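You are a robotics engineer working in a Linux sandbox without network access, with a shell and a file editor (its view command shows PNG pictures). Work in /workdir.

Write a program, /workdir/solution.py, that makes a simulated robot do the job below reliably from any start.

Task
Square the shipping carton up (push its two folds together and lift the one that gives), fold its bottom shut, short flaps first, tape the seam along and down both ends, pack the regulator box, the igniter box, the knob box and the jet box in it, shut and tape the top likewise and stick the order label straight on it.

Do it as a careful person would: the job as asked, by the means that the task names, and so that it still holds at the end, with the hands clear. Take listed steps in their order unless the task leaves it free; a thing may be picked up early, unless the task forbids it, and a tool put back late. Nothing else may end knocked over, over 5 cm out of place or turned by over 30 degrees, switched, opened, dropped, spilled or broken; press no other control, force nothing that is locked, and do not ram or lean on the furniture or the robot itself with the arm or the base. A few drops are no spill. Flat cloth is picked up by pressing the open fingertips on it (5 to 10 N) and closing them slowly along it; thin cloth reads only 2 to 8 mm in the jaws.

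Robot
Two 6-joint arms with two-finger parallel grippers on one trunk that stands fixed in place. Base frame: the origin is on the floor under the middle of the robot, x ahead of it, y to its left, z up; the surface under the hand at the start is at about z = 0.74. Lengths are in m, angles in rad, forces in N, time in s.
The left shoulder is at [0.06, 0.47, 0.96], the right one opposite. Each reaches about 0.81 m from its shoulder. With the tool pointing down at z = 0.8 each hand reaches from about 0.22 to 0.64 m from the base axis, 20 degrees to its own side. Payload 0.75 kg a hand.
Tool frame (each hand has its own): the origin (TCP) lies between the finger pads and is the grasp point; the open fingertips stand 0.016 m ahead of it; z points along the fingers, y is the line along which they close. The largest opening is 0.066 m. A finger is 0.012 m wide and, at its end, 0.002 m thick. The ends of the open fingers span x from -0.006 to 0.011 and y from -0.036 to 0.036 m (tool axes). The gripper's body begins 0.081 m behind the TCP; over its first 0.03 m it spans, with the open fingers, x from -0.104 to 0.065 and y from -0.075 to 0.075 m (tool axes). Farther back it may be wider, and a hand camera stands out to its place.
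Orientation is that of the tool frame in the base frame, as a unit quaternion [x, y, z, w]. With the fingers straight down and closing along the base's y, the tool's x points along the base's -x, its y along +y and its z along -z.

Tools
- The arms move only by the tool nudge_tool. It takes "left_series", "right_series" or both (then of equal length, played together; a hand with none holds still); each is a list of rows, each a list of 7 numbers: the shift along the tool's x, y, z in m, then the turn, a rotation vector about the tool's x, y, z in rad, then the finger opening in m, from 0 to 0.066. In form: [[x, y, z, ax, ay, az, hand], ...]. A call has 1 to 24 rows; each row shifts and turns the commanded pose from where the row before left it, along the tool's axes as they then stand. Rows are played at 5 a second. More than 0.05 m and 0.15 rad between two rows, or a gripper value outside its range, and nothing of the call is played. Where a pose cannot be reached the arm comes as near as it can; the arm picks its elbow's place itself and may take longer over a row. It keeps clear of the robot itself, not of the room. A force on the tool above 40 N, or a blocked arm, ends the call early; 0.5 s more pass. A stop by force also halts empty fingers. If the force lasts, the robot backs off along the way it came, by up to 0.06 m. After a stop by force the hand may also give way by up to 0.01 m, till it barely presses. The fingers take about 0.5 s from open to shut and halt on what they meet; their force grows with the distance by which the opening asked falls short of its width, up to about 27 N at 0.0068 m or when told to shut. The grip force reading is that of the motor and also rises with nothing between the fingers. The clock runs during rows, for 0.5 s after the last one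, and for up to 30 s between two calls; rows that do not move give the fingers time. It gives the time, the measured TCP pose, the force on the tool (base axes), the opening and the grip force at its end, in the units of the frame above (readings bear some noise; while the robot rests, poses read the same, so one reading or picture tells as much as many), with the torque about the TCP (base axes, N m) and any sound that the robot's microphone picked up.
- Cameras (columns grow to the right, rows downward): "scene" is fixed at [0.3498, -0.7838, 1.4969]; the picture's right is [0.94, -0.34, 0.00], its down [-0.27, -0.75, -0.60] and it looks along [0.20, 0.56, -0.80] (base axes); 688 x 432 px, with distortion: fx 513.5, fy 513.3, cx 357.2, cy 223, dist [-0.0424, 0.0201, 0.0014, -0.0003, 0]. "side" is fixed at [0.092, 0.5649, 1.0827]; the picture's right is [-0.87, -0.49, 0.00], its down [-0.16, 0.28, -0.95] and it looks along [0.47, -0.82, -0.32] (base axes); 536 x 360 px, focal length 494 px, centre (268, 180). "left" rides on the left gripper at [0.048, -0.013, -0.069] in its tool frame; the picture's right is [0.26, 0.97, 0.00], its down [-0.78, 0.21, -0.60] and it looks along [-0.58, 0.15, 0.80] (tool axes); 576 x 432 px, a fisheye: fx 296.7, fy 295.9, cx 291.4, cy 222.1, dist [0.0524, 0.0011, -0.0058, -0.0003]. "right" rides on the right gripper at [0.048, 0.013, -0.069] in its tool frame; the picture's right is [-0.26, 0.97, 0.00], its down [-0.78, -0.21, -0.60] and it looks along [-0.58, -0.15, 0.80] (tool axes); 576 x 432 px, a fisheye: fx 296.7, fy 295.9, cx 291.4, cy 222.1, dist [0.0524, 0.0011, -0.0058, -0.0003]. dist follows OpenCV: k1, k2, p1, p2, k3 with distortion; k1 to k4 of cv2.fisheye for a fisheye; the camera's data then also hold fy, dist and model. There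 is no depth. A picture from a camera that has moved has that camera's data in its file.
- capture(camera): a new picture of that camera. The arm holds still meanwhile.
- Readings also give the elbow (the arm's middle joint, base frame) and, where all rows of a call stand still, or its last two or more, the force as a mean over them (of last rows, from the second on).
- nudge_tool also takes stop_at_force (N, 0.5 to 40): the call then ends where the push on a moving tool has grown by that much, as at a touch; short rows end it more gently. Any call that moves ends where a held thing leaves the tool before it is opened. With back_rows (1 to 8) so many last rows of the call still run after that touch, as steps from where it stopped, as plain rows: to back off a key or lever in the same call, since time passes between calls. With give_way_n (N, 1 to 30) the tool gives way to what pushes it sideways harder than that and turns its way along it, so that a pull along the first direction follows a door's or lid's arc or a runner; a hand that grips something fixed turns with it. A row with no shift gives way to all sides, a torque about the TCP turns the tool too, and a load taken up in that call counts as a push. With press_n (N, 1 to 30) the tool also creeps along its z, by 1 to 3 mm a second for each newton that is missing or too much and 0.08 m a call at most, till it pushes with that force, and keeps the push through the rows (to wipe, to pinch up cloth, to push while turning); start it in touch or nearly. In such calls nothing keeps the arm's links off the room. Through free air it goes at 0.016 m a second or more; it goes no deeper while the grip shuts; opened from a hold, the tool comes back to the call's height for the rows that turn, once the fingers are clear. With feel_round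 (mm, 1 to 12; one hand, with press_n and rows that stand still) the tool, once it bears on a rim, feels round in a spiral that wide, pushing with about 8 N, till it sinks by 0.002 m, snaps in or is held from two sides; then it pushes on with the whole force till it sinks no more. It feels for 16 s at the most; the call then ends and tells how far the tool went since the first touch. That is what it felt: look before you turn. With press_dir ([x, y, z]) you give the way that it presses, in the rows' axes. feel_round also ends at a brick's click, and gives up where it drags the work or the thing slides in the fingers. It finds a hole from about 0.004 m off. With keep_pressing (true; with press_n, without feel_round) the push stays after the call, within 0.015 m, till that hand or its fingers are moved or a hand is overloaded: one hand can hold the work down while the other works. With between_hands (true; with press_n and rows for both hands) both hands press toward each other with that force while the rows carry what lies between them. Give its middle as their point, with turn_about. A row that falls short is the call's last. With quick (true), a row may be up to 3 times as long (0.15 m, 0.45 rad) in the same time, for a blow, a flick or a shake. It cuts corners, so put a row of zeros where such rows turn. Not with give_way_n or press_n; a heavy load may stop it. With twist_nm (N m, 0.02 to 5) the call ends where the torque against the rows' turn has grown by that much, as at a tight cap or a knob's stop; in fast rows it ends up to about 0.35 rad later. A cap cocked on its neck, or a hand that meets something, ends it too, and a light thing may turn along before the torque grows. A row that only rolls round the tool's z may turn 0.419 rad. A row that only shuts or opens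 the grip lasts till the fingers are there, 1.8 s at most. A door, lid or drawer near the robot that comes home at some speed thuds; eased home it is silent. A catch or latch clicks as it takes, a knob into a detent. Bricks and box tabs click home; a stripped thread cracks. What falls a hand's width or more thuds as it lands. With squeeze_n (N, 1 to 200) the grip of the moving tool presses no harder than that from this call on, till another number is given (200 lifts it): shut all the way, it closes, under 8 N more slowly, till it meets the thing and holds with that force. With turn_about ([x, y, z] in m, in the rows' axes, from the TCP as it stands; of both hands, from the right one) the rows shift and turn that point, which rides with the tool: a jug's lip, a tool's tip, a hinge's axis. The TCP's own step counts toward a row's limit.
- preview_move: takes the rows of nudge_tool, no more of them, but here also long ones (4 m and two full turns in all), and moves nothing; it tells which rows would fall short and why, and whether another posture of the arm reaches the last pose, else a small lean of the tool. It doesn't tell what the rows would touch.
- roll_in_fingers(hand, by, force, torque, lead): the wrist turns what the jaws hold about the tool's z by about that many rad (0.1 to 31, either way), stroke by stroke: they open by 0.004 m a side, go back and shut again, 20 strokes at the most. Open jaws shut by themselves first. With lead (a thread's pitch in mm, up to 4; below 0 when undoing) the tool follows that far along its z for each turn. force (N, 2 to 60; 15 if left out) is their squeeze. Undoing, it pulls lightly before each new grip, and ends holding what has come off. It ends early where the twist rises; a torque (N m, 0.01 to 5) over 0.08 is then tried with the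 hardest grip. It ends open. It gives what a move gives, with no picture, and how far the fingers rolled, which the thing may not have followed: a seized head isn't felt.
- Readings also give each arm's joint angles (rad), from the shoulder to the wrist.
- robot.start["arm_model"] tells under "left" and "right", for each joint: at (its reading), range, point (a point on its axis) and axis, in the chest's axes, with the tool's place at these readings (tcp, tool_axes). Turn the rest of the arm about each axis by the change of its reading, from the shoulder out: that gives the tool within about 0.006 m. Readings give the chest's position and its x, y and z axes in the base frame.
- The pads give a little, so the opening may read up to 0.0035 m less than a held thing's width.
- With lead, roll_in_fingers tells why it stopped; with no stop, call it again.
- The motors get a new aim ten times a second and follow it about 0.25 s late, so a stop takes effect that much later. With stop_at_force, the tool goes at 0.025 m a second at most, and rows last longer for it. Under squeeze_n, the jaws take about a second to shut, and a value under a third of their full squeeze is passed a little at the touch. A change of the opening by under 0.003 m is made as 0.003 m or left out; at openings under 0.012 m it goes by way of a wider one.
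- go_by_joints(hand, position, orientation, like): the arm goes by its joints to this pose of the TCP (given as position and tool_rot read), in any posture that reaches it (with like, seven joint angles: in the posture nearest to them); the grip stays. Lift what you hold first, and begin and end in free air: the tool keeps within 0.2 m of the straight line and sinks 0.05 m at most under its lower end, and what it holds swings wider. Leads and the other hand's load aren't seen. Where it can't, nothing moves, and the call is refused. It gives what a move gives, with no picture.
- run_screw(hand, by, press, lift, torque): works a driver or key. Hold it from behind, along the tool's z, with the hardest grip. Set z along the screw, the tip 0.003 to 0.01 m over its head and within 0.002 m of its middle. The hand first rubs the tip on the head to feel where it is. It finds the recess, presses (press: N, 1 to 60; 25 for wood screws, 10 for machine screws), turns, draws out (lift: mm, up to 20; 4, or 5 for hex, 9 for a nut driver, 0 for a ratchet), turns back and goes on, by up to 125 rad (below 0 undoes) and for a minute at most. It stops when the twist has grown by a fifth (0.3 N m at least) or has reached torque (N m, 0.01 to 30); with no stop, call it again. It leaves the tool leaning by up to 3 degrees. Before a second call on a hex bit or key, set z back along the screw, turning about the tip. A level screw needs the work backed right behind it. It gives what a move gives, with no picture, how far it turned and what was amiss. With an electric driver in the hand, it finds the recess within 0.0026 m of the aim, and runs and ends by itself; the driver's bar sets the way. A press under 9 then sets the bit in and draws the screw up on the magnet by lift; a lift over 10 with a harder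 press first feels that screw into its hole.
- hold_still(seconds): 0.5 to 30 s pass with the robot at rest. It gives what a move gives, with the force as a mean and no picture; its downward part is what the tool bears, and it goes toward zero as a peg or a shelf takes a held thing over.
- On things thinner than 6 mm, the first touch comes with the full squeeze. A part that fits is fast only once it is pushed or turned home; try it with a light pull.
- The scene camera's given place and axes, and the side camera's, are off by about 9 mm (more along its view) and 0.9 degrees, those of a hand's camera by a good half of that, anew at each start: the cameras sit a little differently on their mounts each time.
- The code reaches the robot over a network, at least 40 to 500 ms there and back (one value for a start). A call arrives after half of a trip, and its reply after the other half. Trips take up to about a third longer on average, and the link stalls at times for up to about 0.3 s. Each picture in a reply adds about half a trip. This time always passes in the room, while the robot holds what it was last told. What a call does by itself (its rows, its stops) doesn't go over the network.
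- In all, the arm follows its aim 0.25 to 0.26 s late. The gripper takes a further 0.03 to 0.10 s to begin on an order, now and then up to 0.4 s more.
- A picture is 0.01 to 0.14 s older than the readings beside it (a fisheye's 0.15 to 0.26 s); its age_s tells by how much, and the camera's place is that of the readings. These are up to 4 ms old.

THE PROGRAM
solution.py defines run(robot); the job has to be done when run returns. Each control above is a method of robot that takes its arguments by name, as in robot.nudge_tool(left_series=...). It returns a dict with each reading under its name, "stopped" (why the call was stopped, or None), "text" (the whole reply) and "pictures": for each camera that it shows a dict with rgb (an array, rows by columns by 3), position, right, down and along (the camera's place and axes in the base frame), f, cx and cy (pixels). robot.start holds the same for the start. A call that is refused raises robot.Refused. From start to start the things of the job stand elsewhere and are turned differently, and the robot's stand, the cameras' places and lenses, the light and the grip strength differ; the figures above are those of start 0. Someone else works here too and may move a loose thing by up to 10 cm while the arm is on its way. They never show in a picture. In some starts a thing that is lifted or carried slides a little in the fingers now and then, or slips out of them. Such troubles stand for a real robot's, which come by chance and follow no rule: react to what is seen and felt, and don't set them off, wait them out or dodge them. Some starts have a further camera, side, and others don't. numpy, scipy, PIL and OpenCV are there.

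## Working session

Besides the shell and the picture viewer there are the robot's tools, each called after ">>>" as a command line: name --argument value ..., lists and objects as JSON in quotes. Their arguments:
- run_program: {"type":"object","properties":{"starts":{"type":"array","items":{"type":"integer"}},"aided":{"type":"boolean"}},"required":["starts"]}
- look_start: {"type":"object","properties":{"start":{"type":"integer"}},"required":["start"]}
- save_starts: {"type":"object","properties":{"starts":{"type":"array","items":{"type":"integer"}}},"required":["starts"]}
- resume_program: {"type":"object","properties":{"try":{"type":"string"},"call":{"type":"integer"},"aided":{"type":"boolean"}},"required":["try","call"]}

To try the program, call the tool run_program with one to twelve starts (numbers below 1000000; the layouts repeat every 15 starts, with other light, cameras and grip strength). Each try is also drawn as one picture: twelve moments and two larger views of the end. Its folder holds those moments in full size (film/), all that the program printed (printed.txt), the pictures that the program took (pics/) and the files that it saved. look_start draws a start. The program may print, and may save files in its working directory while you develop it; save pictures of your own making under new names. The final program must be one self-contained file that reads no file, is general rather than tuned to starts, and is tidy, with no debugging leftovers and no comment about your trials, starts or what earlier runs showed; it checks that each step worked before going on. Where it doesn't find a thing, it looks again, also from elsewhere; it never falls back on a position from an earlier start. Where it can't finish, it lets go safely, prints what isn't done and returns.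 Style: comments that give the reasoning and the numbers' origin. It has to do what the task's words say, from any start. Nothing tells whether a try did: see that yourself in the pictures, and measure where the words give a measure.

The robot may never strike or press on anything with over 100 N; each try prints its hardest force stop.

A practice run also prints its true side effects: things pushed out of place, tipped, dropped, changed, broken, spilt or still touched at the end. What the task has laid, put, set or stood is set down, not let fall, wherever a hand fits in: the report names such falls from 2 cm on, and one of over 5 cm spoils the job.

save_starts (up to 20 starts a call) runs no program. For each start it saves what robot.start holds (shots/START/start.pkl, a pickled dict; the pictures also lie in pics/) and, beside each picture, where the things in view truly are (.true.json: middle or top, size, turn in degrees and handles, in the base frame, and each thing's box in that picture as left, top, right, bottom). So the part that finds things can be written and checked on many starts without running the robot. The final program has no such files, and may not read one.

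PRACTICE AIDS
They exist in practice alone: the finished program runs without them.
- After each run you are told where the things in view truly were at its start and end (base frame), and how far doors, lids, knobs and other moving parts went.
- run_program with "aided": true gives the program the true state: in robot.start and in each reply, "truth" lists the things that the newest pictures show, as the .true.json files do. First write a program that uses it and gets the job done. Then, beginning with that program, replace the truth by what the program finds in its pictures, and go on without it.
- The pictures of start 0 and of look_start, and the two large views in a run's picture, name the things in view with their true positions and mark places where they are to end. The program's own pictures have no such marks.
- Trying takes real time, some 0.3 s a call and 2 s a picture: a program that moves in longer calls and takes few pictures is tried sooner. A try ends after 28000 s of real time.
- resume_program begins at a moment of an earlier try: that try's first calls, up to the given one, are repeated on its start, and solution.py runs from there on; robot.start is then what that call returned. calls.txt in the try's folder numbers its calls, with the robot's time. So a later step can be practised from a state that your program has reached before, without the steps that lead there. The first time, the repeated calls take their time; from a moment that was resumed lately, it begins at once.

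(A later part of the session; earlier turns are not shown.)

```bash
cd /workdir; cat src/c_models.py src/g_flaps.py
```

```text
# ------------------------------------------------------- the things' shapes
# Half sizes of the carton: 0.24 x 0.17 inside, of 3.5 mm card. The long flaps hinge
# one thickness further out than the short ones, so that they close over them.

HALF_LONG, HALF_SHORT, CARD, FLAP = 0.12, 0.085, 0.0035, 0.085
HINGE_LONG, HINGE_SHORT = 0.0505, 0.047   # from the middle of the walls


def sleeve(angle, lower, upper):
    """Faces of the carton's tube, whose short walls stand at 'angle' to the long ones.

    x runs along the long walls and z along the tube; the origin is its middle. 'lower' and 'upper'
    give how far the flaps at each end are folded inward, for the walls at -y, +x, +y and -x."""
    w = heading(angle) * HALF_SHORT
    corners = [X * HALF_LONG * i + w * j for i, j in ((-1, -1), (1, -1), (1, 1), (-1, 1))]
    faces = []
    for k in range(4):
        a, b = corners[k], corners[(k + 1) % 4]
        along, hinge = unit(b - a), (HINGE_LONG, HINGE_SHORT)[k % 2]
        out = -left_of(along)
        for skin in (0, CARD):
            faces.append([p + out * skin + Z * hinge * s for p, s in ((a, -1), (b, -1), (b, 1), (a, 1))])
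            for s, fold in ((-1, lower[k]), (1, upper[k])):
                root = out * skin * cos(fold) + Z * s * (hinge + skin * sin(fold))
                tip = root + (Z * s * cos(fold) - out * sin(fold)) * FLAP
                c, d = a + along * 0.002, b - along * 0.002
                faces.append([c + root, d + root, d + tip, c + tip])
    return np.array(faces)


def lying(angle):
    """The tube on a long wall; the origin lies under the middle of that wall."""
    faces = sleeve(angle, [0] * 4, [0] * 4) + heading(angle) * HALF_SHORT + Y * CARD
    return faces[..., [0, 2, 1]]


def lying_tube(place, angle):
    return Thing("carton", "card", lying, [*place[:3], angle], detail=20)


def flat_carton(pose=(0, 0, -90)):
    """The carton as it comes: the folded tube gapes by 2 degrees. Its heading points to the right."""
    faces = lying(2)
    return Thing("carton", "card", lambda: faces, pose, detail=24)


class Carton(Thing):
    """The squared carton: upright on its shut bottom, or bottom up on the edges of its top flaps.
    After place and heading, its pose holds the walls' angle and the folds of the four upper flaps.

    t runs along the seam toward the robot's left, v across it, away from the robot."""

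    def __init__(self, upright, place, course, angle=90, flaps=(0, 0, 0, 0)):
        self.upright = upright
        super().__init__("carton", "card", self.sides, [*place[:2], course, angle, *flaps],
                         TABLE + HINGE_LONG + (0.002 if upright else FLAP), detail=20)

    def sides(self, angle, *upper):
        return sleeve(angle, [90 * self.upright] * 4, upper)

    def solid(self):
        """Splayed flaps are measured to 12 degrees only, and a touch from above tips the empty carton over."""
        folds = self.pose[[4, 6]]
        return np.concatenate([self.faces(), self.altered([4, 6], np.where(folds < -8, np.minimum(folds - 6, -32), folds)).faces()])

    @property
    def t(self):
        return heading(self.pose[2])

    @property
    def v(self):
        return -left_of(self.t)

    def at(self, along=0.0, across=0.0, up=0.0):
        """A point measured from the middle of the shut upper face."""
        return (self.centre + self.t * along - heading(self.pose[2] + self.pose[3]) * across
                + Z * (HINGE_LONG + 0.0025 + up))


BOXES = {"regulator box": ("blue", (0.090, 0.055, 0.038)), "igniter box": ("red", (0.085, 0.045, 0.030)),
         "knob box": ("green", (0.052, 0.052, 0.038)), "jet box": ("yellow", (0.050, 0.040, 0.026))}


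class Box(Thing):
    """One of the boxes to pack. Its heading is that of its longer side; 'up' tells which of its measures is upright."""

    def __init__(self, name, up=2):
        colour, measures = BOXES[name]
        self.size = (*np.delete(measures, up), measures[up])
        self.symmetry = 90 if self.size[0] == self.size[1] else 180
        super().__init__(name, colour, self.sides, [0, 0, 0], swing=self.symmetry / 2)

    def sides(self):
        return cuboid(np.multiply(self.size, (-0.5, -0.5, 0)), np.multiply(self.size, (0.5, 0.5, 1)))


LABEL_HALF, LABEL_Z = np.array([0.057, 0.038]), 0.815


def label_shape():
    return np.array([[[i * LABEL_HALF[0], j * LABEL_HALF[1], 0] for i, j in ((-1, -1), (1, -1), (1, 1), (-1, 1))]])


# The label lies on a black feeder and sticks out of its front by 24 mm.
FEEDER = cuboid((-0.033, -0.06, TABLE - LABEL_Z), (0.085, 0.06, 0))

# The tape gun lying on its side; x runs from the handle to the head. Only the red parts,
# the handle and the face of the roll's hub, are fitted.
GUN_HALF, HUB = 0.029, np.array([0.035, 0.011, 0.025])
ROLLER = np.array([0.1415, -0.0505, 0])   # the pressing roller, 12 mm in radius
GUN_RED = np.concatenate([cuboid((-0.152, -0.026, -0.015), (-0.028, -0.006, 0.014)),
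                          [[HUB] + [HUB + heading(a + 22.5 * k) * 0.038 for k in range(3)] for a in range(0, 360, 45)]])
GUN_BULK = np.concatenate([cuboid((-0.019, -0.043, -GUN_HALF), (0.089, 0.065, GUN_HALF)),
                           cuboid((0.08, -0.063, -GUN_HALF), (0.154, -0.01, GUN_HALF))])

def board(x, y, course):
    """The instruction board, an A3 sheet that leans back by 30 degrees, from the middle of its foot."""
    foot, half, up = np.array([x, y, TABLE]), heading(course + 90) * 0.21, (heading(course) * sin(30) + Z * cos(30)) * 0.297
    return np.array([foot - half, foot + half, foot + half + up, foot - half + up])


# The table top, and the board as near as the flat carton leaves room for; survey() finds its true place.
ROOM = np.array([[[0.2, -1, TABLE], [1, -1, TABLE], [1, 1, TABLE], [0.2, 1, TABLE]], board(0.64, -0.25, 0)])


# ------------------------------------------------------------ folding flaps
# A flap bent to an angle comes back to about 0.7 of it less 19 degrees. The empty carton slides
# at a touch, so opposite flaps are always folded together, the left hand taking those at +t and +v.

def short_flap_pose(carton, arm, angle, radius, roll, across=0.0):
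    """The hand with its outer fingertip behind its short flap, 'radius' from the hinge."""
    out = carton.t * arm.sign
    point = carton.at(0.119 * arm.sign, across * arm.sign, -0.005) + (Z * cos(angle) - out * sin(angle)) * radius
    return arm.eased(tipped(point, frame(-out * sin(roll) - Z * cos(roll), out, carton.v), arm.grip, out))


def long_flap_axes(carton, arm, roll, lean):
    """The hands lean apart along the seam, and by 'roll' away from it."""
    out, side = carton.v * arm.sign, carton.t * arm.sign
    return frame(-out * sin(roll) - (Z * cos(lean) + side * sin(lean)) * cos(roll), out, -side)


def long_flap_pose(carton, arm, angle, radius, roll=10, lean=35, stagger=1):
    """The hand with its outer fingertip behind its long flap. Staggered along the seam, the hands can pass each other."""
    out = carton.v * arm.sign
    point = carton.at(stagger * (0.03 * arm.sign - 0.018), 0.087 * arm.sign, -0.002) + (Z * cos(angle) - out * sin(angle)) * radius
    return arm.eased(tipped(point, long_flap_axes(carton, arm, roll, lean), arm.grip, out))


def sweep(rig, arms, pose, first, last):
    """Lead hands through pose(arm, angle) from one angle to another."""
    angles = np.linspace(first, last, int(abs(last - first) / 4) + 2)
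    rig.follow({arm: [pose(arm, angle) for angle in angles] for arm in arms}, arms)
    rig.state(last)  #D


def hover(rig, arms, pose, angles, gap):
    """Bring hands down to the first of their poses, in postures that reach them all."""
    for arm in arms:
        arm.grip = gap
        poses = [pose(arm, angle) for angle in angles]
        rig.approach(arm, [(0, [arm.eased(offset(poses[0], Z * 0.06))] + poses, None)], gap)
    rig.go({arm: pose(arm, angles[0]) for arm in arms}, exact=True)


def fold_short_flaps(rig):
    """Fold both short flaps in. Going down between the long flaps they square the tube;
    where it is askew, they are pushed nearer to its sharp corners, which helps."""
    carton = rig.things["carton"]
    last = {rig.left: 120, rig.right: 100 if carton.upright else 120}   # The goods lie under the right one.

    def pose(arm, angle):
        angle = min(angle, last[arm])
        return short_flap_pose(carton, arm, angle, np.interp(angle, (90, 120), (0.066, 0.04)),
                               np.interp(angle, (80, 125), (30, 15)), (carton.pose[3] - 90) * 0.001)

    hover(rig, rig.arms, pose, range(-12, 121, 11), 0.04)
    sweep(rig, rig.arms, pose, -10, 50)
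    sweep(rig, rig.arms, pose, 50, 120)
    sweep(rig, rig.arms, pose, 120, 45)
    rig.go({arm: arm.eased(offset(arm.aim, Z * 0.05)) for arm in rig.arms})
    carton.pose[[3, 5, 7]] = 90, 0.7 * last[rig.left] - 19, 0.7 * last[rig.right] - 19


def crease_short_flaps(rig, arms):
    """Pinch short flaps back against the inside of their walls. They then stay down by themselves."""
    carton = rig.things["carton"]

    def pose(arm, depth):
        out = carton.t * arm.sign
        point = carton.at(0.132 * arm.sign, -0.015, -0.005 - depth)
        return arm.eased(tipped(point, frame(-out * sin(5) - Z * cos(5), out, carton.v), arm.grip, out))

    hover(rig, arms, pose, (-0.045, 0.035), 0.064)
    for gap, depth in ((0.064, 0.035), (0.045, 0.035), (0.03, 0.035), (0.02, 0.035), (0.014, 0.035), (0.064, 0.035), (0.064, -0.09)):
        for arm in arms:
            arm.grip = gap
        rig.go({arm: pose(arm, depth) for arm in arms}, 0.002 if gap < 0.064 else 0.006, arms)
        rig.state(gap)  #D
    carton.pose[[6 - arm.sign for arm in arms]] = 87


def shut_short_flaps(rig):
    fold_short_flaps(rig)
    crease_short_flaps(rig, [rig.left] if rig.things["carton"].upright else rig.arms)


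def short_flaps_in(rig):
    """Seen from its end of the carton, a short flap that has stayed up fills the gap between the long ones with card."""
    carton = rig.things["carton"]
    folded = carton.altered([5, 7], (87, 51 if carton.upright else 87))
    carton, _ = examine(rig, folded)
    for arm in rig.arms:
        index, shot = 6 - arm.sign, rig.view(arm, carton.at(0.27 * arm.sign, -0.02, 0.09), carton.at(0.1 * arm.sign, 0, 0.02))
        down, up = (shot.silhouette(shot.pixels(carton.altered(index, angle).rim())) for angle in (folded.pose[index], 5))
        share = shot.colour("card")[up > down].sum() / ((up > down).sum() + 100)
        log("   flap", index, round(share, 2), (up > down).sum())  #D
        carton.pose[index] = 5 if share > 0.5 else folded.pose[index]
    return carton.pose[[5, 7]].min() > 30


def splay_long_flaps(rig):
    """Bend the long flaps outward, to make room for the hand that packs. Pushes in one line do not turn the carton."""
    carton = rig.things["carton"]

    def pose(arm, angle):
        return long_flap_pose(carton, arm, angle, 0.062, 0, 25, 0)

    hover(rig, rig.arms, pose, range(14, -60, -12), 0)
    sweep(rig, rig.arms, pose, 14, -58)
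    sweep(rig, rig.arms, pose, -58, -5)
    rig.shift({arm: Z * 0.08 for arm in rig.arms})
    carton.pose[[4, 6]] = -22


def long_flaps_out(rig):
    carton = rig.things["carton"]
    return examine(rig, carton.altered([4, 6], -22), carton.altered([4, 6], 0))[0].pose[[4, 6]].max() < -10


def fold_long_flaps(rig):
    """Fold the long flaps over the short ones, and leave the left hand holding both down."""
    carton, (left, right) = rig.things["carton"], rig.arms
    # The fingertips come down just outside the flaps' edges, and to 24 mm below them.
    folds = {arm: min(carton.pose[5 - arm.sign], 0) for arm in rig.arms}
    starts = {arm: np.array([FLAP * cos(fold) - 0.022, FLAP * sin(fold) - 0.013]) for arm, fold in folds.items()}
    first = min(map(bearing, starts.values()))

    def pose(arm, angle):
        start = bearing(starts[arm])
        radius = np.interp(angle, (start, 0, 40, 90), (np.linalg.norm(starts[arm]), 0.066, 0.066, 0.053))
        return long_flap_pose(carton, arm, max(angle, start), radius)

    def holding_down(arm, up):
        return arm.eased(tipped(carton.at(-0.072, -0.045, up), long_flap_axes(carton, arm, 0, 45)))

    def holding_shut(arm, up):
        return tipped(carton.at(0.012, 0.004, up), long_flap_axes(carton, arm, 0, 35))

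    if carton.pose[[4, 6]].min() > 80:   # A faulty strip of tape holds them already.
        hover(rig, [left], holding_shut, (0.02, -0.016), OPEN)
        return rig.go({left: holding_shut(left, -0.016)}, 0.008, [left])
    if carton.upright:
        # The right short flap cannot be creased over the goods. So the right hand holds it down on them until
        # the first long flap lies on it. Either hand's push keeps the carton from sliding under the other's.
        hover(rig, [right], holding_down, (0.06, -0.04), 0)
        rig.go({right: holding_down(right, -0.04)}, 0.006, [right])
        rig.state()  #D
        for arm in rig.arms:
            hover(rig, [arm], pose, np.linspace(first, 98, 12), 0)
            sweep(rig, [arm], pose, first + 4, 98)
            if arm is left:
                rig.go({right: offset(right.aim, Z * 0.06, 0.06)}, 0.01)
                carton.pose[[4, 7]] = 90
    else:
        hover(rig, rig.arms, pose, np.linspace(first, 98, 12), 0.04)
        sweep(rig, rig.arms, pose, first + 4, 40)
        sweep(rig, rig.arms, pose, 40, 98)
    for left.grip, roll in ((0.02, 10), (0.04, 10), (OPEN, 10), (OPEN, 0))[2 * (not carton.upright):]:
        rig.go({left: long_flap_pose(carton, left, 98, 0.053, roll)}, 0.004, [left])
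    rig.go({right: offset(right.aim, Z * 0.03, 0.08)})
    rig.go({left: holding_shut(left, -0.016)}, 0.008, [left])
    rig.state()  #D
    carton.pose[4:] = 90
```

```bash
cd /workdir; cat src/b_vision.py; sed -n 1,169p src/a_head.py
```

```text
# ------------------------------------------------------------------ vision
# Only the hand cameras are used: they can be put wherever the view is good.
# Each thing is a model of known size whose outline is fitted to colour edges.

def soft(x):
    return 1 / (1 + np.exp(-np.clip(x, -30, 30)))


def tones(rgb):
    """Log ratios R/G and G/B, which shade leaves alone, and the log brightness."""
    c = np.log(rgb + 4)
    return np.stack([c[..., 0] - c[..., 1], c[..., 1] - c[..., 2], c.max(-1)], -1)


def sample(image, pixels):
    """Interpolated values at any array of pixel places; zero outside the picture."""
    flat = pixels.reshape(-1, 2).astype(np.float32)
    sheet = np.resize(flat, (len(flat) // 1000 + 1, 1000, 2))
    values = cv2.remap(image, sheet, None, cv2.INTER_LINEAR).reshape(-1, *image.shape[2:])
    return values[:len(flat)].reshape(*pixels.shape[:-1], *image.shape[2:])


def grid(xs, ys, z):
    return np.stack(np.broadcast_arrays(np.asarray(xs)[:, None], np.asarray(ys)[None, :], z), -1)


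# Colours as log ratios (R/G, G/B) less those of the table top, which takes out the
# light and the camera's cast, each with the distance it may stray off that hue.
COLOURS = {"card": (0.18, 0.16, 0.07), "tape": (0.37, 0.70, 0.13), "paper": (-0.05, -0.18, 0.07),
           "blue": (-0.22, -0.50, 0.12), "red": (0.65, 0.07, 0.13), "green": (-0.36, 0.09, 0.12),
           "yellow": (0.12, 0.58, 0.10)}


class Shot:
    """A picture from a hand's fisheye camera, with the joint angles it was taken at."""

    def __init__(self, arm, picture):
        self.arm, self.q = arm, arm.q.copy()
        self.focal = np.array([picture["f"], picture["fy"]])
        self.centre = np.array([picture["cx"], picture["cy"]])
        self.dist = picture["dist"]
        U, _, V = np.linalg.svd(np.column_stack([picture[k] for k in ("right", "down", "along")]))
        p, R = forward(arm.side, self.q)
        self.mount = R.T @ (picture["position"] - p), R.T @ U @ V
        self.slack = np.zeros(3)
        self.rgb = cv2.GaussianBlur(picture["rgb"].astype(np.float32), (0, 0), 0.8)
        tone = tones(cv2.GaussianBlur(self.rgb, (0, 0), 0.8))
        self.tone = tone - self.table_tone(tone).astype(np.float32)
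        # The robot is nearly black: less than 0.4 of the table's brightness.
        self.lit = soft((self.tone[..., 2] + 0.9) / 0.08)
        self.maps = {}

    def table_tone(self, tone):
        """Tone of the table top, the brightest yellowish surface in the working area."""
        seen = sample(tone, self.pixels(grid(np.arange(0.31, 0.62, 0.005), np.arange(-0.6, 0.25, 0.005), TABLE)))
        seen = seen[seen[..., 2] > 3.5]
        known = self.arm.table_tone
        if known is not None:
            seen = seen[np.linalg.norm(seen[:, :2] - known[:2], axis=1) < 0.1]
            if len(seen) < 300:
                return np.append(known[:2], np.percentile(tone[..., 2], 95))
        if not len(seen):
            raise Trouble("the table is not in view")
        green = seen[:, 2] - np.maximum(seen[:, 0], 0)
        found = np.median(seen[green >= np.percentile(green, 85 if known is None else 50)], axis=0)
        if known is None:
            self.arm.table_tone = found
        return found

    def camera(self):
        """True place and axes of the camera, by the arm's calibration."""
        p, R = forward(self.arm.side, self.q + self.arm.offset)
        error = self.arm.mount_error
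        return p + R @ (self.mount[0] + error[3:]), rot(self.slack) @ R @ rot(error[:3]) @ self.mount[1]

    def bent(self, angle):
        k, a = self.dist, np.minimum(angle**2, 2.2)
        return angle * (1 + a * (k[0] + a * (k[1] + a * (k[2] + a * k[3]))))

    def pixels(self, points):
        p, R = self.camera()
        v = (points - p) @ R
        r = np.hypot(v[..., 0], v[..., 1]) + 1e-12
        return v[..., :2] * (self.bent(np.arctan2(r, v[..., 2])) / r)[..., None] * self.focal + self.centre

    def rays(self, pixels):
        m = (pixels - self.centre) / self.focal
        r = np.linalg.norm(m, axis=-1, keepdims=True) + 1e-12
        angles = np.linspace(0, 1.6, 200)
        a = np.interp(r, self.bent(angles), angles)
        return np.concatenate([m / r * np.sin(a), np.cos(a)], -1) @ self.camera()[1].T

    def colour(self, name):
        """For each pixel, how surely (0 to 1) it has this colour."""
        if name not in self.maps:
            a, b, bright = np.moveaxis(self.tone, -1, 0)
            if name == "table":
                like = soft((0.07 - np.hypot(a, b)) / 0.012) * soft((bright + 0.7) / 0.08)
            else:
                ca, cb, stray = COLOURS[name]
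                size = np.hypot(ca, cb)
                along, off = (a * ca + b * cb) / size**2, np.abs(a * cb - b * ca) / size
                floor = {"paper": -0.45, "tape": -1.8}.get(name, -1.3)
                like = (soft((along - 0.5) / 0.1) * soft((stray * (1 + 0.5 * np.maximum(along, 0)) - off) / 0.015)
                        * soft((bright - floor) / 0.08))
            self.maps[name] = like.astype(np.float32)
        return self.maps[name]

    def share(self, name, points):
        """Of those points that the robot does not hide: the share with this colour, and their count."""
        pixels = self.pixels(points)
        seen = sample(self.lit, pixels) > 0.5
        return (sample(self.colour(name), pixels)[seen] > 0.5).mean() if seen.any() else 0.0, seen.sum()

    def silhouette(self, rim):
        """The mask of all faces, given by the pixels along their edges."""
        mask = np.zeros(self.lit.shape, np.uint8)
        for face in np.round(np.clip(rim, -2000, 2000) * 8).astype(np.int32):
            cv2.fillPoly(mask, [face.reshape(-1, 2)], 255, shift=3)
        return cv2.morphologyEx(mask, cv2.MORPH_CLOSE, np.ones((9, 9)))   # The slots between flaps do not show.

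    def outline(self, thing, pose=None):
        """Which of a thing's edge points lie on its outline here, their pixels and outward normals."""
        rim = self.pixels(thing.rim(pose))
        mask = self.silhouette(rim)
        along = np.gradient(rim, axis=2)
        normal = (along / (np.linalg.norm(along, axis=-1, keepdims=True) + 1e-9))[..., ::-1] * [1, -1]
        ahead, behind = sample(mask, rim + 2 * normal) > 127, sample(mask, rim - 2 * normal) > 127
        good = (ahead != behind) & (rim > 4).all(-1) & (rim < np.array(mask.shape[::-1]) - 5).all(-1)
        good[:, :, [0, -1]] = False
        index, rim = np.flatnonzero(good), rim.reshape(-1, 2)
        index = index[np.unique(np.round(rim[index] / 4), axis=0, return_index=True)[1]]
        return index, rim[index], np.where(ahead[..., None], -normal, normal).reshape(-1, 2)[index]

    def straddle(self, thing, width, pose=None):
        """Points (2, n, 3) that lie 'width' inside and outside a thing's outline; 60 pairs at the most."""
        index, pixels, normals = self.outline(thing, pose)
        thin = slice(None, None, len(index) // 60 + 1)
        points = thing.rim(pose).reshape(-1, 3)[index[thin]]
        out = self.rays(pixels[thin] + normals[thin]) - self.rays(pixels[thin])
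        out *= width / np.linalg.norm(out, axis=1, keepdims=True)
        return np.array([points - out, points + out])

    def contrast(self, thing, pairs):
        """For sets of such points: the share of pairs with the thing's colour inside and another outside."""
        if pairs.shape[2] < 8:
            return np.zeros(len(pairs))
        pixels, own = self.pixels(pairs), self.colour(thing.colour)
        other = (1 - own) * (1 if thing.colour == "paper" else self.lit)
        return (sample(own, pixels[:, 0]) * sample(other, pixels[:, 1])).sum(1) / max(pairs.shape[2], 30)

    def edges(self, thing, pixels, normals, reach):
        """Along each normal: the offset in pixels at which the thing's colour ends, and how clearly."""
        steps, rows = np.arange(-reach - 5, reach + 6), np.arange(len(pixels))
        line = pixels[:, None] + normals[:, None] * steps[:, None]
        own, rgb = sample(self.colour(thing.colour), line), sample(self.rgb, line)

        def mean(values, first, last):
            return np.mean([values[:, 5 + d:6 + d + 2 * reach] for d in range(first, last + 1)], axis=0)

        jump = mean(rgb, -3, -2) - mean(rgb, 2, 3)
        size = np.linalg.norm(jump, axis=-1)
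        score = mean(own, -4, -2) * (1 - mean(own, 2, 5)) * size / (size + 10) * (1 - 0.3 * (steps[5:-5] / reach)**2)
        if thing.colour != "paper":  # An edge against black is a finger, except on the black label feeder.
            score *= mean(sample(self.lit, line), 3, 5)
        best = score.argmax(1)
        profile = np.einsum("nkc,nc->nk", rgb[rows[:, None], best[:, None] + np.arange(1, 10)], jump[rows, best])
        slope = np.maximum(-np.diff(profile), 0)**3 + 1e-9
        return steps[5 + best] + slope @ (np.arange(8) - 3.5) / slope.sum(1), score[rows, best]


class Thing:
    """A model made of flat faces. Its pose is x, y, a heading in degrees and any further shape values."""

    def __init__(self, name, colour, shape, pose, z=TABLE, detail=12, swing=40, bulk=np.zeros((0, 4, 3)), heart=None):
        self.name, self.colour, self.shape, self.z, self.detail = name, colour, shape, z, detail
        self.pose, self.swing = np.array(pose, float), swing   # swing: how far a search tries other headings
        self.bulk, self.heart = bulk, heart   # parts of other colours; where its own is densest, if not in the middle

    @property
    def centre(self):
        return level(self.pose, self.z)

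    @property
    def axes(self):
        return turn(Z, self.pose[2])

    def altered(self, index, values):
        """A copy with some values of the pose changed."""
        other = copy.copy(self)
        other.pose = self.pose.copy()
        other.pose[index] = values
        return other

    def faces(self, pose=None):
        pose = self.pose if pose is None else pose
        return self.shape(*pose[3:]) @ turn(Z, pose[2]).T + level(pose, self.z)

    def solid(self):
        return np.concatenate([self.faces(), self.bulk @ self.axes.T + self.centre])

    def rim(self, pose=None):
        faces, s = self.faces(pose), np.linspace(0, 1, self.detail)[:, None]
        return faces[:, :, None] * (1 - s) + np.roll(faces, -1, 1)[:, :, None] * s


def seek(shots, thing, spot, heart, step):
    """Try poses that put a thing's heart within five steps of a spot, and keep the one with the best contrast."""
    radius = np.linalg.norm((thing.shape(*thing.pose[3:]) - heart)[..., :2], axis=-1).max()
    shifts = grid(np.arange(-5, 6) * step, np.arange(-5, 6) * step, 0).reshape(-1, 1, 1, 3)
    best = 0, thing.pose
    for course in thing.pose[2] + np.linspace(-1, 1, 2 * int(np.radians(thing.swing) * radius / step) + 3) * thing.swing:
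        pose = np.array([*(spot - turn(Z, course) @ heart)[:2], course, *thing.pose[3:]])
        score = sum(shot.contrast(thing, shot.straddle(thing, 0.8 * step, pose) + shifts) for shot in shots)
        if score.max() > best[0]:
            best = score.max(), pose + np.pad(shifts[score.argmax(), 0, 0, :2], (0, len(pose) - 2))
    thing.pose = best[1]


def align(shot, things):
    """Turn a camera whose arm is not yet calibrated (it may be 7 degrees off) onto the known things."""
    place, axes = shot.camera()
    tilts = np.radians(np.arange(-7, 7.1))
    turns = np.array(list(product(tilts, tilts, tilts[1::2]))) @ axes.T
    matrices = Rotation.from_rotvec(turns).as_matrix()[:, None]
    score = sum(shot.contrast(t, place + (shot.straddle(t, 0.016 * np.linalg.norm(t.centre - place)) - place) @ matrices)
                for t in things)
    if np.max(score) > 0.3:
        shot.slack[:] = turns[score.argmax()]
    return np.max(score) > 0.3


def adjust(pairs, unknowns, reaches=(8, 4, 3)):
    """Move the unknowns until each thing's outline lies on the edges in its shots.

    pairs: (shot, thing). unknowns: (array to change in place, its likely value, its spread).
    Returns for each pair the count of points that fit and the count that the robot does not hide."""
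    slots = [(array, i, np.broadcast_to(likely, array.shape)[i], np.broadcast_to(spread, array.shape)[i])
             for array, likely, spread in unknowns for i in range(len(array))]
    for reach in reaches:
        rows, misfit, tally = [np.eye(len(slots))], [[(a[i] - likely) / spread for a, i, likely, spread in slots]], []
        for shot, thing in pairs:
            index, pixels, normals = shot.outline(thing)
            if len(index) < 8:
                tally.append((0, 0))
                continue
            offset, clear = shot.edges(thing, pixels, normals, reach)
            fits = (clear > 0.2) & (np.abs(offset) < 2)
            tally.append((fits.sum(), (fits | (sample(shot.lit, pixels - 3 * normals) > 0.5)).sum()))
            # Errors of neighbouring points go together, so each counts as good to 3 pixels only.
            weight = np.sqrt(clear * (clear > 0.2) / (1 + (3 * offset / reach)**2)) / 3
            slopes = np.zeros((len(index), len(slots)))
            for j, (array, i, _, spread) in enumerate(slots):
                if any(array is a for a in (thing.pose, shot.slack, shot.arm.offset, shot.arm.mount_error)):
                    array[i] += 1e-3 * spread
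                    slopes[:, j] = ((shot.pixels(thing.rim().reshape(-1, 3)[index]) - pixels) * normals).sum(1) / 1e-3
                    array[i] -= 1e-3 * spread
            rows.append(slopes * weight[:, None])
            misfit.append(-offset * weight)
        change = np.linalg.lstsq(np.vstack(rows), -np.concatenate(misfit), rcond=None)[0]
        for (array, i, _, spread), d in zip(slots, change):
            array[i] += d * spread
    return np.array(tally)


def loose(thing):
    """A thing's pose as an unknown for adjust(), hardly tied to its present value."""
    return thing.pose, thing.pose.copy(), [0.03, 0.03, 15, 4, 6, 6, 6, 6][:len(thing.pose)]


def refine(shots, thing, reaches=(8, 4, 3)):
    """Fit a thing's pose. Returns the share of its visible outline that fits, and how many points do."""
    fits, shown = adjust([(shot, thing) for shot in shots], [loose(thing)], reaches).sum(0)
    return fits / max(shown, 1), fits


def find(shots, thing, zone):
    """Look for a thing anywhere in a zone (x from, to, y from, to): where its colour is densest,
    the outline is tried. Returns what refine() gives for the best place."""
    faces = thing.shape(*thing.pose[3:])
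    low, high = faces.min((0, 1)), faces.max((0, 1))
    size, heart, start = (high - low)[:2].min(), (low + high) / 2 if thing.heart is None else thing.heart, thing.pose.copy()
    points = grid(np.arange(*zone[:2], 0.005), np.arange(*zone[2:], 0.005), thing.z + heart[2])
    votes = sum(sample(shot.colour(thing.colour), shot.pixels(points)) for shot in shots)
    votes = cv2.GaussianBlur(votes, (0, 0), 0.35 * size / 0.005, borderType=cv2.BORDER_CONSTANT)
    best = (0, 0), start
    for _ in range(3):
        peak = points.reshape(-1, 3)[votes.argmax()]
        if votes.max() < 0.08 or best[0][0] > 0.7:
            break
        votes[np.linalg.norm(points - peak, axis=-1) < 0.6 * size] = 0
        thing.pose, step = start.copy(), np.clip(size / 16, 0.004, 0.012)
        seek(shots, thing, peak, heart, step)
        best = max(best, (refine(shots, thing, (12, 8, 4, 3) if step > 0.006 else (6, 4, 3)), thing.pose.copy()), key=lambda b: b[0][0] * b[0][1])
    thing.pose = best[1]
    return best[0]


def calibrate(shots, things, slack):
    """Fit the arms' joint offsets, their cameras' mounts and the things' poses to all shots at once.

    The spreads are the robot's stated errors. Each shot may turn by 'slack' (rad) on its own account."""
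    arms = list(dict.fromkeys(shot.arm for shot in shots))
    unknowns = ([(arm.offset, 0, np.radians([0.7, 0.5, 0.5, 2.5, 2.5, 2.5])) for arm in arms]
                + [(arm.mount_error, 0, [0.008] * 3 + [0.0035] * 3) for arm in arms]
                + [(shot.slack, 0, slack) for shot in shots if slack] + [loose(thing) for thing in things])
    return adjust(list(product(shots, things)), unknowns, (10, 6) if slack > 0.005 else (5, 3)).reshape(len(shots), -1, 2)


"""Erect a shipping carton, tape its bottom, pack four boxes, tape its top and label it.

Lengths are in m. Angles are in degrees wherever a helper such as heading() or
turn() takes them; joint angles and rotation vectors are in rad.
"""
import copy
import re
from contextlib import suppress
from functools import partial
from itertools import product

import cv2
import numpy as np
from scipy.spatial.transform import Rotation
import pickle, glob, time, os, sys  #D
np.set_printoptions(precision=3, suppress=True, linewidth=200)  #D
LOG = []  #D
def log(*a):  #D
    if not LOG: LOG.append(open('log.txt', 'w'))  #D
    print(*a, file=LOG[0], flush=True)  #D

X, Y, Z = np.eye(3)
TABLE = 0.74


class Trouble(Exception):
    """A step cannot be done or did not work."""


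# ---------------------------------------------------------------- geometry

def unit(v):
    return np.asarray(v, float) / np.linalg.norm(v)


def cos(deg):
    return np.cos(np.radians(deg))


def sin(deg):
    return np.sin(np.radians(deg))


def heading(deg):
    return np.array([cos(deg), sin(deg), 0.0])


def bearing(v):
    return np.degrees(np.arctan2(v[1], v[0]))


def wrap(deg, period=360):
    return (deg + period / 2) % period - period / 2


def level(p, z=0.0):
    return np.array([p[0], p[1], z])


def left_of(v):
    return np.array([-v[1], v[0], 0.0])


def rot(w):
    return cv2.Rodrigues(np.asarray(w, float))[0]


def turn(axis, deg):
    return rot(axis * np.radians(deg))


def rotvec(R):
    return Rotation.from_matrix(R).as_rotvec()


def frame(along, closing, bulge=np.zeros(3)):
    """Tool axes with the fingers pointing 'along' and shutting along 'closing'.
    With 'bulge', the hand's bulky side (the depth camera, on its -x) is turned that way."""
    z = unit(along)
    y = unit(closing - z * (closing @ z))
    if np.cross(y, z) @ bulge > 0:
        y = -y
    return np.column_stack([np.cross(y, z), y, z])


def tipped(point, R, gap=0.0, side=np.zeros(3)):
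    """Tool pose that puts the fingertips (16 mm ahead of the TCP) at a point.
    With open jaws and a 'side', it is the tip of the finger on that side."""
    return point - R @ [0, np.sign(R[:, 1] @ side) * gap / 2, 0.016], R


def offset(pose, shift=0.0, back=0.0):
    """A pose shifted, and drawn back along the fingers."""
    return pose[0] + shift - pose[1][:, 2] * back, pose[1]


def between(a, b, step=0.02, twist=0.09, count=None):
    """Evenly spaced poses after pose a, up to pose b."""
    w = rotvec(a[1].T @ b[1])
    count = count or int(max(1, np.ceil(np.linalg.norm(b[0] - a[0]) / step), np.ceil(np.linalg.norm(w) / twist)))
    return [(a[0] + (b[0] - a[0]) * s, a[1] @ rot(w * s)) for s in np.arange(1, count + 1) / count]


def through(poses, step=0.02, twist=0.09):
    return [poses[0]] + [p for a, b in zip(poses, poses[1:]) for p in between(a, b, step, twist)]


def cuboid(low, high):
    """The six faces of a box, as corners (6, 4, 3)."""
    corners = np.array([[(low, high)[i >> k & 1][k] for k in range(3)] for i in range(8)], float)
    return corners[[[0, 1, 3, 2], [4, 5, 7, 6], [0, 1, 5, 4], [2, 3, 7, 6], [0, 2, 6, 4], [1, 3, 7, 5]]]


# -------------------------------------------------------------- kinematics
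# Link lengths, the upper arm's bend and the joint ranges are those of
# robot.start["arm_model"]. The third of the seven joint readings never moves
# and is left out; the left arm mirrors the right one.

UPPER, FORE, HAND, BEND = 0.3058, 0.3000, 0.1997, 0.196
SHOULDER = {"left": np.array([0.06, 0.47, 0.96]), "right": np.array([0.06, -0.47, 0.96])}
MIRROR = {"left": np.array([-1, 1, 1, -1, 1, -1.0]), "right": np.ones(6)}
RANGE = np.array([[-3.054, 3.054], [-1.815, 1.222], [0.035, 3.106], [-3.054, 3.054], [-1.833, 2.199], [-3.054, 3.054]])
FLANGE = np.column_stack([-Z, Y, X])


def links(side, q):
    """Elbow, wrist, TCP and tool axes at joint angles q."""
    q = q * MIRROR[side]
    R = rot(Z * q[0])
    elbow = SHOULDER[side] + R @ rot(Y * (q[1] + BEND))[:, 2] * UPPER
    R = R @ rot(Y * (q[1] + q[2] - np.pi / 2))
    wrist = elbow + R[:, 0] * FORE
    R = R @ rot(X * q[3]) @ rot(Y * q[4]) @ rot(X * q[5])
    return elbow, wrist, wrist + R[:, 0] * HAND, R @ FLANGE


def forward(side, q):
    return links(side, q)[2:]


def inverse(side, pose):
    """The elbow-up postures that reach a pose: none, or one for each way the wrist can bend."""
    w = pose[0] - pose[1][:, 2] * HAND - SHOULDER[side]
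    d = np.linalg.norm(w)
    if not 0.1 < d < UPPER + FORE - 0.001:
        return []
    q1 = np.arctan2(w[1], w[0])
    q2 = np.arccos(w[2] / d) - np.arccos((UPPER**2 + d * d - FORE**2) / (2 * UPPER * d)) - BEND
    q3 = np.pi + BEND - np.arccos((UPPER**2 + FORE**2 - d * d) / (2 * UPPER * FORE))
    M = (rot(Z * q1) @ rot(Y * (q2 + q3 - np.pi / 2))).T @ pose[1] @ FLANGE.T
    found = [np.array([q1, q2, q3, np.arctan2(s * M[1, 0], -s * M[2, 0]), s * np.arccos(np.clip(M[0, 0], -1, 1)),
                       np.arctan2(s * M[0, 1], s * M[0, 2])]) * MIRROR[side] for s in (1, -1)]
    return [q for q in found if np.all((q > RANGE[:, 0]) & (q < RANGE[:, 1]))]


def nearest(side, pose, q):
    return min(inverse(side, pose), key=lambda k: np.abs(k - q).sum(), default=None)


def advance(side, q, pose, splits=4):
    """The posture in which the hand arrives at a pose by the straight way from posture q; None if it would have to jump."""
    end = nearest(side, pose, q)
    if end is None or np.abs(end - q).max() < 0.5:
        return end
    if splits:
        q = advance(side, q, between(forward(side, q), pose, count=2)[0], splits - 1)
        return None if q is None else advance(side, q, pose, splits - 1)
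    return None
```

```bash
cd /workdir; cat dev/cfg dev/sum dev/lg dev/all.py; RUN=103_start15 dev/lg "" 220 | awk '/STEP 6/{f=1} f' | head -120
```

```text
#!/bin/bash
# cfg RESUME LAST [extra files]
cd /workdir; echo "RESUME, LAST = $1, $2  #D" > /tmp/cfg.py; shift; shift; dev/build /tmp/cfg.py "$@"
#!/bin/bash
# sum RUN : mishaps of all starts of a run
cd /workdir; for d in runs/$1_*; do echo "== $d"; RUN=$(basename $d) dev/lg "STEP|MISHAP|AGAIN|TROUBLE|stroke|taped|askew|NO CHAIN|SAVED" 130 | awk '/^STEP/{s=$2; next} /^SAVED/{if($2!="gun")c=$2"@"$5; else g=$5; next} {print "[" s " from " c "] " $0}'; done
#!/usr/bin/env python3
import sys,glob,re,os
d=os.environ.get('RUN') and sorted(glob.glob('/workdir/runs/'+os.environ['RUN']+'*'))[0] or sorted(glob.glob('/workdir/runs/*'))[-1]
calls=[(int(l.split()[0]),float(l.split()[1]),l.split()[3]) for l in open(d+'/calls.txt') if re.match(r'\d+ [\d.]+ s',l)]
for l in open(d+'/log.txt'):
    m=re.match(r'SAVED (\S+) clock ([\d.]+)',l)
    if m: l=f"SAVED {m[1]} {os.path.basename(d)} call {min((c for c in calls if c[2]!='capture'),key=lambda c:abs(c[1]-float(m[2])))[0]}"
    l=re.sub(r' +',' ',l.rstrip()).replace('[ ','[').replace(' ]',']').replace('. ',' ').replace('.]',']').replace('-0 ','0 ').replace('-0]','0]')
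    if re.search(sys.argv[1] if len(sys.argv)>1 else '.',l): print(l[:int(sys.argv[2]) if len(sys.argv)>2 else 200])
_debug = Rig.debug  #D
def debug2(s, r):  #D
    old = dict(s.truth); _debug(s, r); out = []  #D
    for k, v in s.now.items():  #D
        o = old.get(k)  #D
        if not o: continue  #D
        if "now" in v:  #D
            if abs(v["now"] - o["now"]) > 6: out.append(f"{''.join(w[0] for w in k.split())} {o['now']:.0f}>{v['now']:.0f}")  #D
        elif "centre" in v and "inside" not in k and ("gun" not in k or not s.right.held) and "rack" not in k and "nut" not in k and (np.linalg.norm(np.subtract(v["centre"], o["centre"])) > 0.004): out.append(f"{k} {(np.subtract(v['centre'], o['centre']) * 1000).round()} {wrap(v['yaw'] - o['yaw']):.0f}")  #D
    if out: log("      ~", round(s.clock), "; ".join(out))  #D
Rig.debug = debug2  #D
from scipy.optimize import least_squares  #D
def gshow(rig, tag=''):  #D
    T = rig.truth; g = rig.now.get('red tape gun')
    if not g or 'left wall' not in T: return log('   gun unseen', tag)
    GG = getattr(rig,'held',None) or GUN_GRIP; R0 = rig.right.pose[1] @ GG[1].T; c = np.array(g['centre']); hv = np.array(g['handles'][0]) - c
    def res(w):
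        M = rot(w) @ R0; return np.r_[(M @ [-0.0932, -0.0181, 0] - hv) * 1000, (np.degrees(np.arccos(M[2, 2])) - g['tilt']) * 2, (M[:, 1] - R0[:, 1]) * 30]
    M = rot(least_squares(res, np.zeros(3)).x) @ R0
    a, b = np.array(T['left wall']['centre']), np.array(T['right wall']['centre']); t = unit(level(a - b)); ca = rig.things['carton']
    t = t * np.sign(t @ ca.t); P = c + M @ ROLLER - level((a + b) / 2, ca.at()[2]); v = -left_of(t)
    P2 = rig.right.pose[0] + R0 @ (ROLLER - GG[0]) - ca.at()
    log('   gun', tag, 'roller', (np.array([P @ t, P @ v, P[2]]) * 1000).round(), 'believed', (np.array([P2 @ ca.t, P2 @ ca.v, P2[2]]) * 1000).round(), 'lean', round(np.degrees(np.arctan2(-M[:, 0] @ t, -M[2, 0]))), 'tilt', round(-np.degrees(M[2,2]),1), 'yaw', round(np.degrees(M[:,2] @ t),1), 'twist', np.degrees(rotvec(R0.T @ M)).round(), 'F', rig.right.force.round())
_state = Rig.state
def state2(s, tag=''):
    _state(s, tag)
    if s.right.grip == 0 and s.right.gap > 0.012: gshow(s)
Rig.state = state2
STEP 6 shut and tape the bottom
travel left [0.9 0.5 0.9 0.1 1.1 0.1] [0 -0.1 0] 0.009
535 l [0.445 -0.013 1.064] miss [3 3 -2] [-1 0 0] F [-7 8 -4] g 39.7
travel right [0.4 0.3 1.3 0.6 1.6 -1.9] [0 -0.1 0] 0.009
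539 r [0.396 -0.197 1.066] miss [-2 -1 1] [0 0 0] F [8 4 2] g 40.1
541 l [0.438 -0.015 1.006] miss [-4 1 1] [0 0 0] F [2 -1 3] g 39.7
541 r [0.397 -0.195 1.006] miss [0 1 0] [0 0 0] F [0 1 3] g 40.1
542 l [0.444 -0.015 1.008] miss [2 1 2] [0 0 0] F [-7 7 -2] g 39.7
542 r [0.398 -0.197 1.004] miss [0 -1 -2] [0 1 0] F [-2 0 0] g 40.1
 ~ 546 carton [6 -4 0] 2; bbf -0>28; fbf -1>35
546 l [0.42 -0.053 0.999] miss [13 6 6] [0 -1 1] F [-2 11 2] g 40.5
546 r [0.436 -0.157 0.999] miss [3 -5 6] [0 0 0] F [-7 -9 3] g 40.7
 >> 40 [0.362, -0.166, 0.876] -36.0 90 bbf=28 fbf=35 lbf=89 lw=88 rbf=90 rw=88
 ~ 550 carton [3 5 0] 0; bbf 28>87; fbf 35>90
550 l [0.404 -0.07 0.951] miss [4 -3 16] [-1 -2 0] F [2 -4 8] g 39.5
550 r [0.445 -0.143 0.948] miss [6 2 13] [1 -1 -1] F [8 2 18] g 39.1
 >> 98 [0.365, -0.161, 0.876] -36.0 90 bbf=87 btf=3 fbf=90 lbf=90 lw=88 rbf=90 rw=88
552 l [0.396 -0.077 0.948] miss [5 -1 12] [0 -1 -1] F [-2 8 6] g 65.9
553 l [0.397 -0.082 0.945] miss [5 -1 12] [0 -1 0] F [-4 10 6] g 65.9
555 r [0.466 -0.181 1.033] miss [0 2 4] [0 0 0] F [-9 -3 -2] g 40.1
556 l [0.394 -0.083 0.947] miss [2 -5 21] [-1 -2 0] F [4 -12 7] g 65.9
 >> [0.364, -0.162, 0.876] -36.0 90 bbf=87 fbf=87 lbf=90 lw=88 rbf=90 rw=88
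travel right [0.2 0.6 0.8 0.7 2.1 0] [0 0 0] 0.055
561 r [0.462 -0.295 1.102] miss [3 -4 -2] [0 0 0] F [-11 -2 -4] g 65.9
shot 45 right [0.16 0.58 0.8 0.74 2.13 0]
 locate carton [0.84 113] [0.413 -0.095 142.953 87.757 91.387 90 88.999 88.827] moved [6.657 -0.15 2.13]
travel right [-0.4 0.7 0.6 0 1.8 0] [0 0 0] 0.126
566 r [0.536 -0.676 1.014] miss [-1 2 -3] [1 0 0] F [-11 5 -4] g 65.9
shot 46 right [-0.42 0.71 0.65 0.04 1.83 0.01]
 locate tape gun [0.91 88] [0.615 -0.691 27.614] moved [-0.361 -1.652 -0.389]
travel right [-0.6 0.7 1.2 0.6 1 1.8] [0 0 0] 0.044
573 r [0.586 -0.722 0.873] miss [-1 2 -12] [1 1 0] F [5 -3 0] g 50.0
shot 47 right [-0.61 0.74 1.2 0.61 1 1.8]
 locate tape gun [0.93 143] [0.616 -0.691 27.685] moved [1.07 0.816 0.071]
576 r [0.59 -0.724 0.827] miss [3 0 12] [-1 -1 0] F [1 -1 2] g 50.0
577 r [0.587 -0.721 0.816] miss [0 2 1] [0 0 0] F [1 0 2] g 50.0
579 r [0.587 -0.727 0.763] miss [0 -3 -2] [0 -1 0] F [-7 5 3] g 50.0
581 r [0.589 -0.722 0.767] miss [1 1 2] [0 0 0] F [4 -1 -3] g 50.0
jaws [('r', 21.8)]
590 r [0.428 -0.524 0.903] miss [-2 -4 -9] [0 1 0] F [7 -1 -7] g 21.8
601 r [0.427 -0.523 0.985] miss [-3 -3 -8] [0 1 0] F [-5 3 -4] g 21.8
SAVED gun 103_start15 call 269
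 ~ 602 fbf 83>90; bbf 83>90
602 l [0.396 -0.084 0.944] miss [4 -6 31] [-2 -2 0] F [-4 4 18] g 65.3
605 r [0.428 -0.528 1.134] miss [0 -5 -7] [1 1 0] F [2 0 -8] g 21.8
 heard: thud
607 r [0.472 -0.418 1.141] miss [-92 -214 0] [-6 -7 0] F [1 0 0] g 0.0 stopped in row 6 (right hand): the held thing left the tool; the commanded pose is now the
stopped in row 6 (right hand): the held thing left the tool; the commanded pose is now the measured one [array([-0.22, -0.08, 1.67, 0.85, 1.26, -1.2])]
 ~ 610 carton [2 8 0] -1; bbf 90>53; fbf 89>53
610 l [0.425 -0.044 1.051] miss [0 1 7] [-1 0 0] F [-1 1 -4] g 65.9
travel left [-0.1 -0.5 1.7 0 1.3 0] [0 0 0] 0.078
 ~ 614 red tape gun [162 116 -328] -50
614 l [0.368 0.5 1.194] miss [-1 2 -7] [-1 0 0] F [4 -1 3] g 65.9
MISHAP stopped in row 6 (right hand): the held thing left the tool; the commanded pose is now the measured one
jaws [('l', 65.9)]
jaws [('r', 19.9)]
618 l [0.37 0.502 1.201] miss [2 1 -2] [0 0 0] F [-4 -1 -5] g 65.9
621 l [0.337 0.5 1.253] miss [-3 0 3] [0 -1 0] F [1 0 -3] g 65.9
622 l [0.337 0.5 1.254] miss [0 0 1] [0 0 0] F [0 -1 -5] g 65.9
623 r [0.473 -0.419 1.147] miss [1 0 -4] [0 0 0] F [-6 2 -3] g 19.9
625 r [0.45 -0.452 1.19] miss [0 0 3] [0 0 0] F [0 1 -4] g 19.9
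626 r [0.45 -0.452 1.19] miss [0 -1 0] [0 0 0] F [1 0 -3] g 19.9
travel left [-0.1 -0.5 1.7 0 1.3 0] [0 0 0] 0.232
628 l [0.371 0.496 1.197] miss [2 -2 -3] [0 1 0] F [0 0 3] g 65.9
travel right [-0.1 -0.5 1.7 0 1.3 0] [0 0 0] 0.232
631 r [0.363 -0.495 1.192] miss [1 0 -4] [0 0 0] F [4 -1 5] g 19.9
travel left [0.8 0.2 1.3 0.3 1.4 -0.3] [0 0 0] 0.111
635 l [0.345 0.085 1.08] miss [-1 0 -3] [1 -1 0] F [-5 6 -4] g 65.9
shot 48 left [0.82 0.2 1.28 0.27 1.37 -0.3]
travel right [0.3 -0.1 1.7 0.5 1.5 -0.4] [0 0 0] 0.125
639 r [0.349 -0.279 1.08] miss [-1 -1 -1] [-1 0 0] F [0 0 2] g 65.9
shot 49 right [0.32 -0.12 1.72 0.45 1.46 -0.44]
 locate carton [0.75 206] [0.418 -0.09 141.511 87.422 88.025 88.858 90.835 90] moved [5.257 4.313 -1.442]
 locate carton [0.83 248] [0.418 -0.09 141.47 87.449 54.712 90 55.473 90.002] moved [5.037 5.039 -1.483]
 scores [136 196]
 flaps [87 55 90 57 90]
 >> truth [0.367, -0.156, 0.876] -38.0 90 bbf=53 fbf=53 lbf=89 lw=88 rbf=90 rw=88
travel left [1.3 0.2 1.6 -0.6 1 0.6] [0 0 0] 0.033
644 l [0.258 0.019 1.008] miss [-1 0 -1] [0 0 0] F [0 -2 4] g 65.9
shot 50 left [1.33 0.22 1.58 -0.55 1.04 0.55]
travel right [0.2 0.8 0.7 0.8 1.9 -0.3] [0 0 0] 0.039
648 r [0.523 -0.247 1.013] miss [4 -1 1] [0 0 0] F [-14 -2 -2] g 65.9
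shot 51 right [0.2 0.81 0.7 0.77 1.9 -0.26]
taped [0.02 0 0] False
AGAIN shut and tape the bottom
travel left [0.9 0.6 0.9 0.1 1.1 0.1] [0 -0.1 0] 0.03
653 l [0.454 -0.008 1.067] miss [0 5 2] [0 0 0] F [-7 8 -4] g 39.9
travel right [0.4 0.3 1.2 0.6 1.7 -1.9] [0 0 0] 0.023
657 r [0.407 -0.19 1.065] miss [-2 -1 0] [0 0 0] F [8 3 2] g 39.9
659 l [0.456 -0.016 1.006] miss [1 -3 1] [0 0 0] F [1 -2 2] g 39.9
659 r [0.409 -0.19 1.004] miss [0 -1 -2] [0 0 0] F [1 1 4] g 39.9
660 l [0.457 -0.013 1.006] miss [2 0 1] [0 0 0] F [7 -8 2] g 39.9
660 r [0.41 -0.189 1.004] miss [0 0 -1] [0 0 0] F [-7 -3 -3] g 39.9
663 l [0.419 -0.057 0.994] miss [-1 -1 1] [0 0 0] F [-2 5 0] g 39.9
663 r [0.444 -0.145 0.991] miss [0 1 -2] [0 0 0] F [-8 -4 -2] g 39.9
 >> 40 [0.367, -0.156, 0.876] -38.0 90 bbf=53 fbf=53 lbf=89 lw=88 rbf=90 rw=88
 ~ 668 carton [4 3 0] 1; bbf 53>90; fbf 53>90
668 l [0.417 -0.063 0.946] miss [4 1 11] [-1 -1 0] F [1 0 14] g 40.1
668 r [0.452 -0.136 0.947] miss [3 2 12] [1 0 -1] F [4 -1 20] g 40.1
 >> 98 [0.371, -0.153, 0.876] -37.0 90 bbf=90 btf=4 fbf=90 lbf=90 lw=88 rbf=90 rw=88
669 l [0.41 -0.071 0.949] miss [5 2 12] [-1 -1 0] F [-3 8 5] g 65.9
671 l [0.41 -0.076 0.945] miss [4 1 13] [-1 -1 0] F [-4 11 4] g 65.9
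 ~ 673 carton [-3 -3 0] 0
673 r [0.477 -0.175 1.029] miss [0 1 0] [0 0 0] F [-10 -5 -4] g 39.9
 ~ 674 carton [-3 3 0] -1
674 l [0.404 -0.075 0.948] miss [0 -2 23] [-2 -1 0] F [6 -11 6] g 65.9
 >> [0.366, -0.152, 0.876] -38.0 90 bbf=87 btf=2 fbf=86 lbf=90 lw=88 rbf=90 rw=88
travel right [0.2 0.4 1 0.7 2 -0.2] [0 0 0] 0.051
678 r [0.442 -0.296 1.106] miss [0 -2 0] [0 0 0] F [8 1 1] g 65.9
shot 52 right [0.16 0.4 1.05 0.68 1.98 -0.16]
 locate carton [0.88 125] [0.415 -0.085 141.999 88.182 91.687 89.951 90.631 88.742] moved [-2.358 4.793 0.56]
travel right [-0.4 0.7 0.6 0 1.8 0] [0 0 0] 0.134
684 r [0.542 -0.677 1.015] miss [4 2 -2] [1 0 0] F [-11 5 -4] g 65.9
shot 53 right [-0.42 0.74 0.59 0.04 1.85 0.01]
 locate tape gun [0.16 13] [0.616 -0.691 27.685] moved [0 0 0]
travel right [-0.8 0.7 0.7 0.7 1.7 1.5] [0 0 0] 0.175
690 r [0.518 -0.77 1.058] miss [-3 -3 -1] [1 0 0] F [9 -9 4] g 65.9
shot 54 right [-0.8 0.69 0.7 0.66 1.68 1.49]
 locate tape gun [0.16 13] [0.616 -0.691 27.685] moved [0 0 0]
 locate tape gun [0.16 24] [0.616 -0.691 27.685] moved [0 0 0]
```

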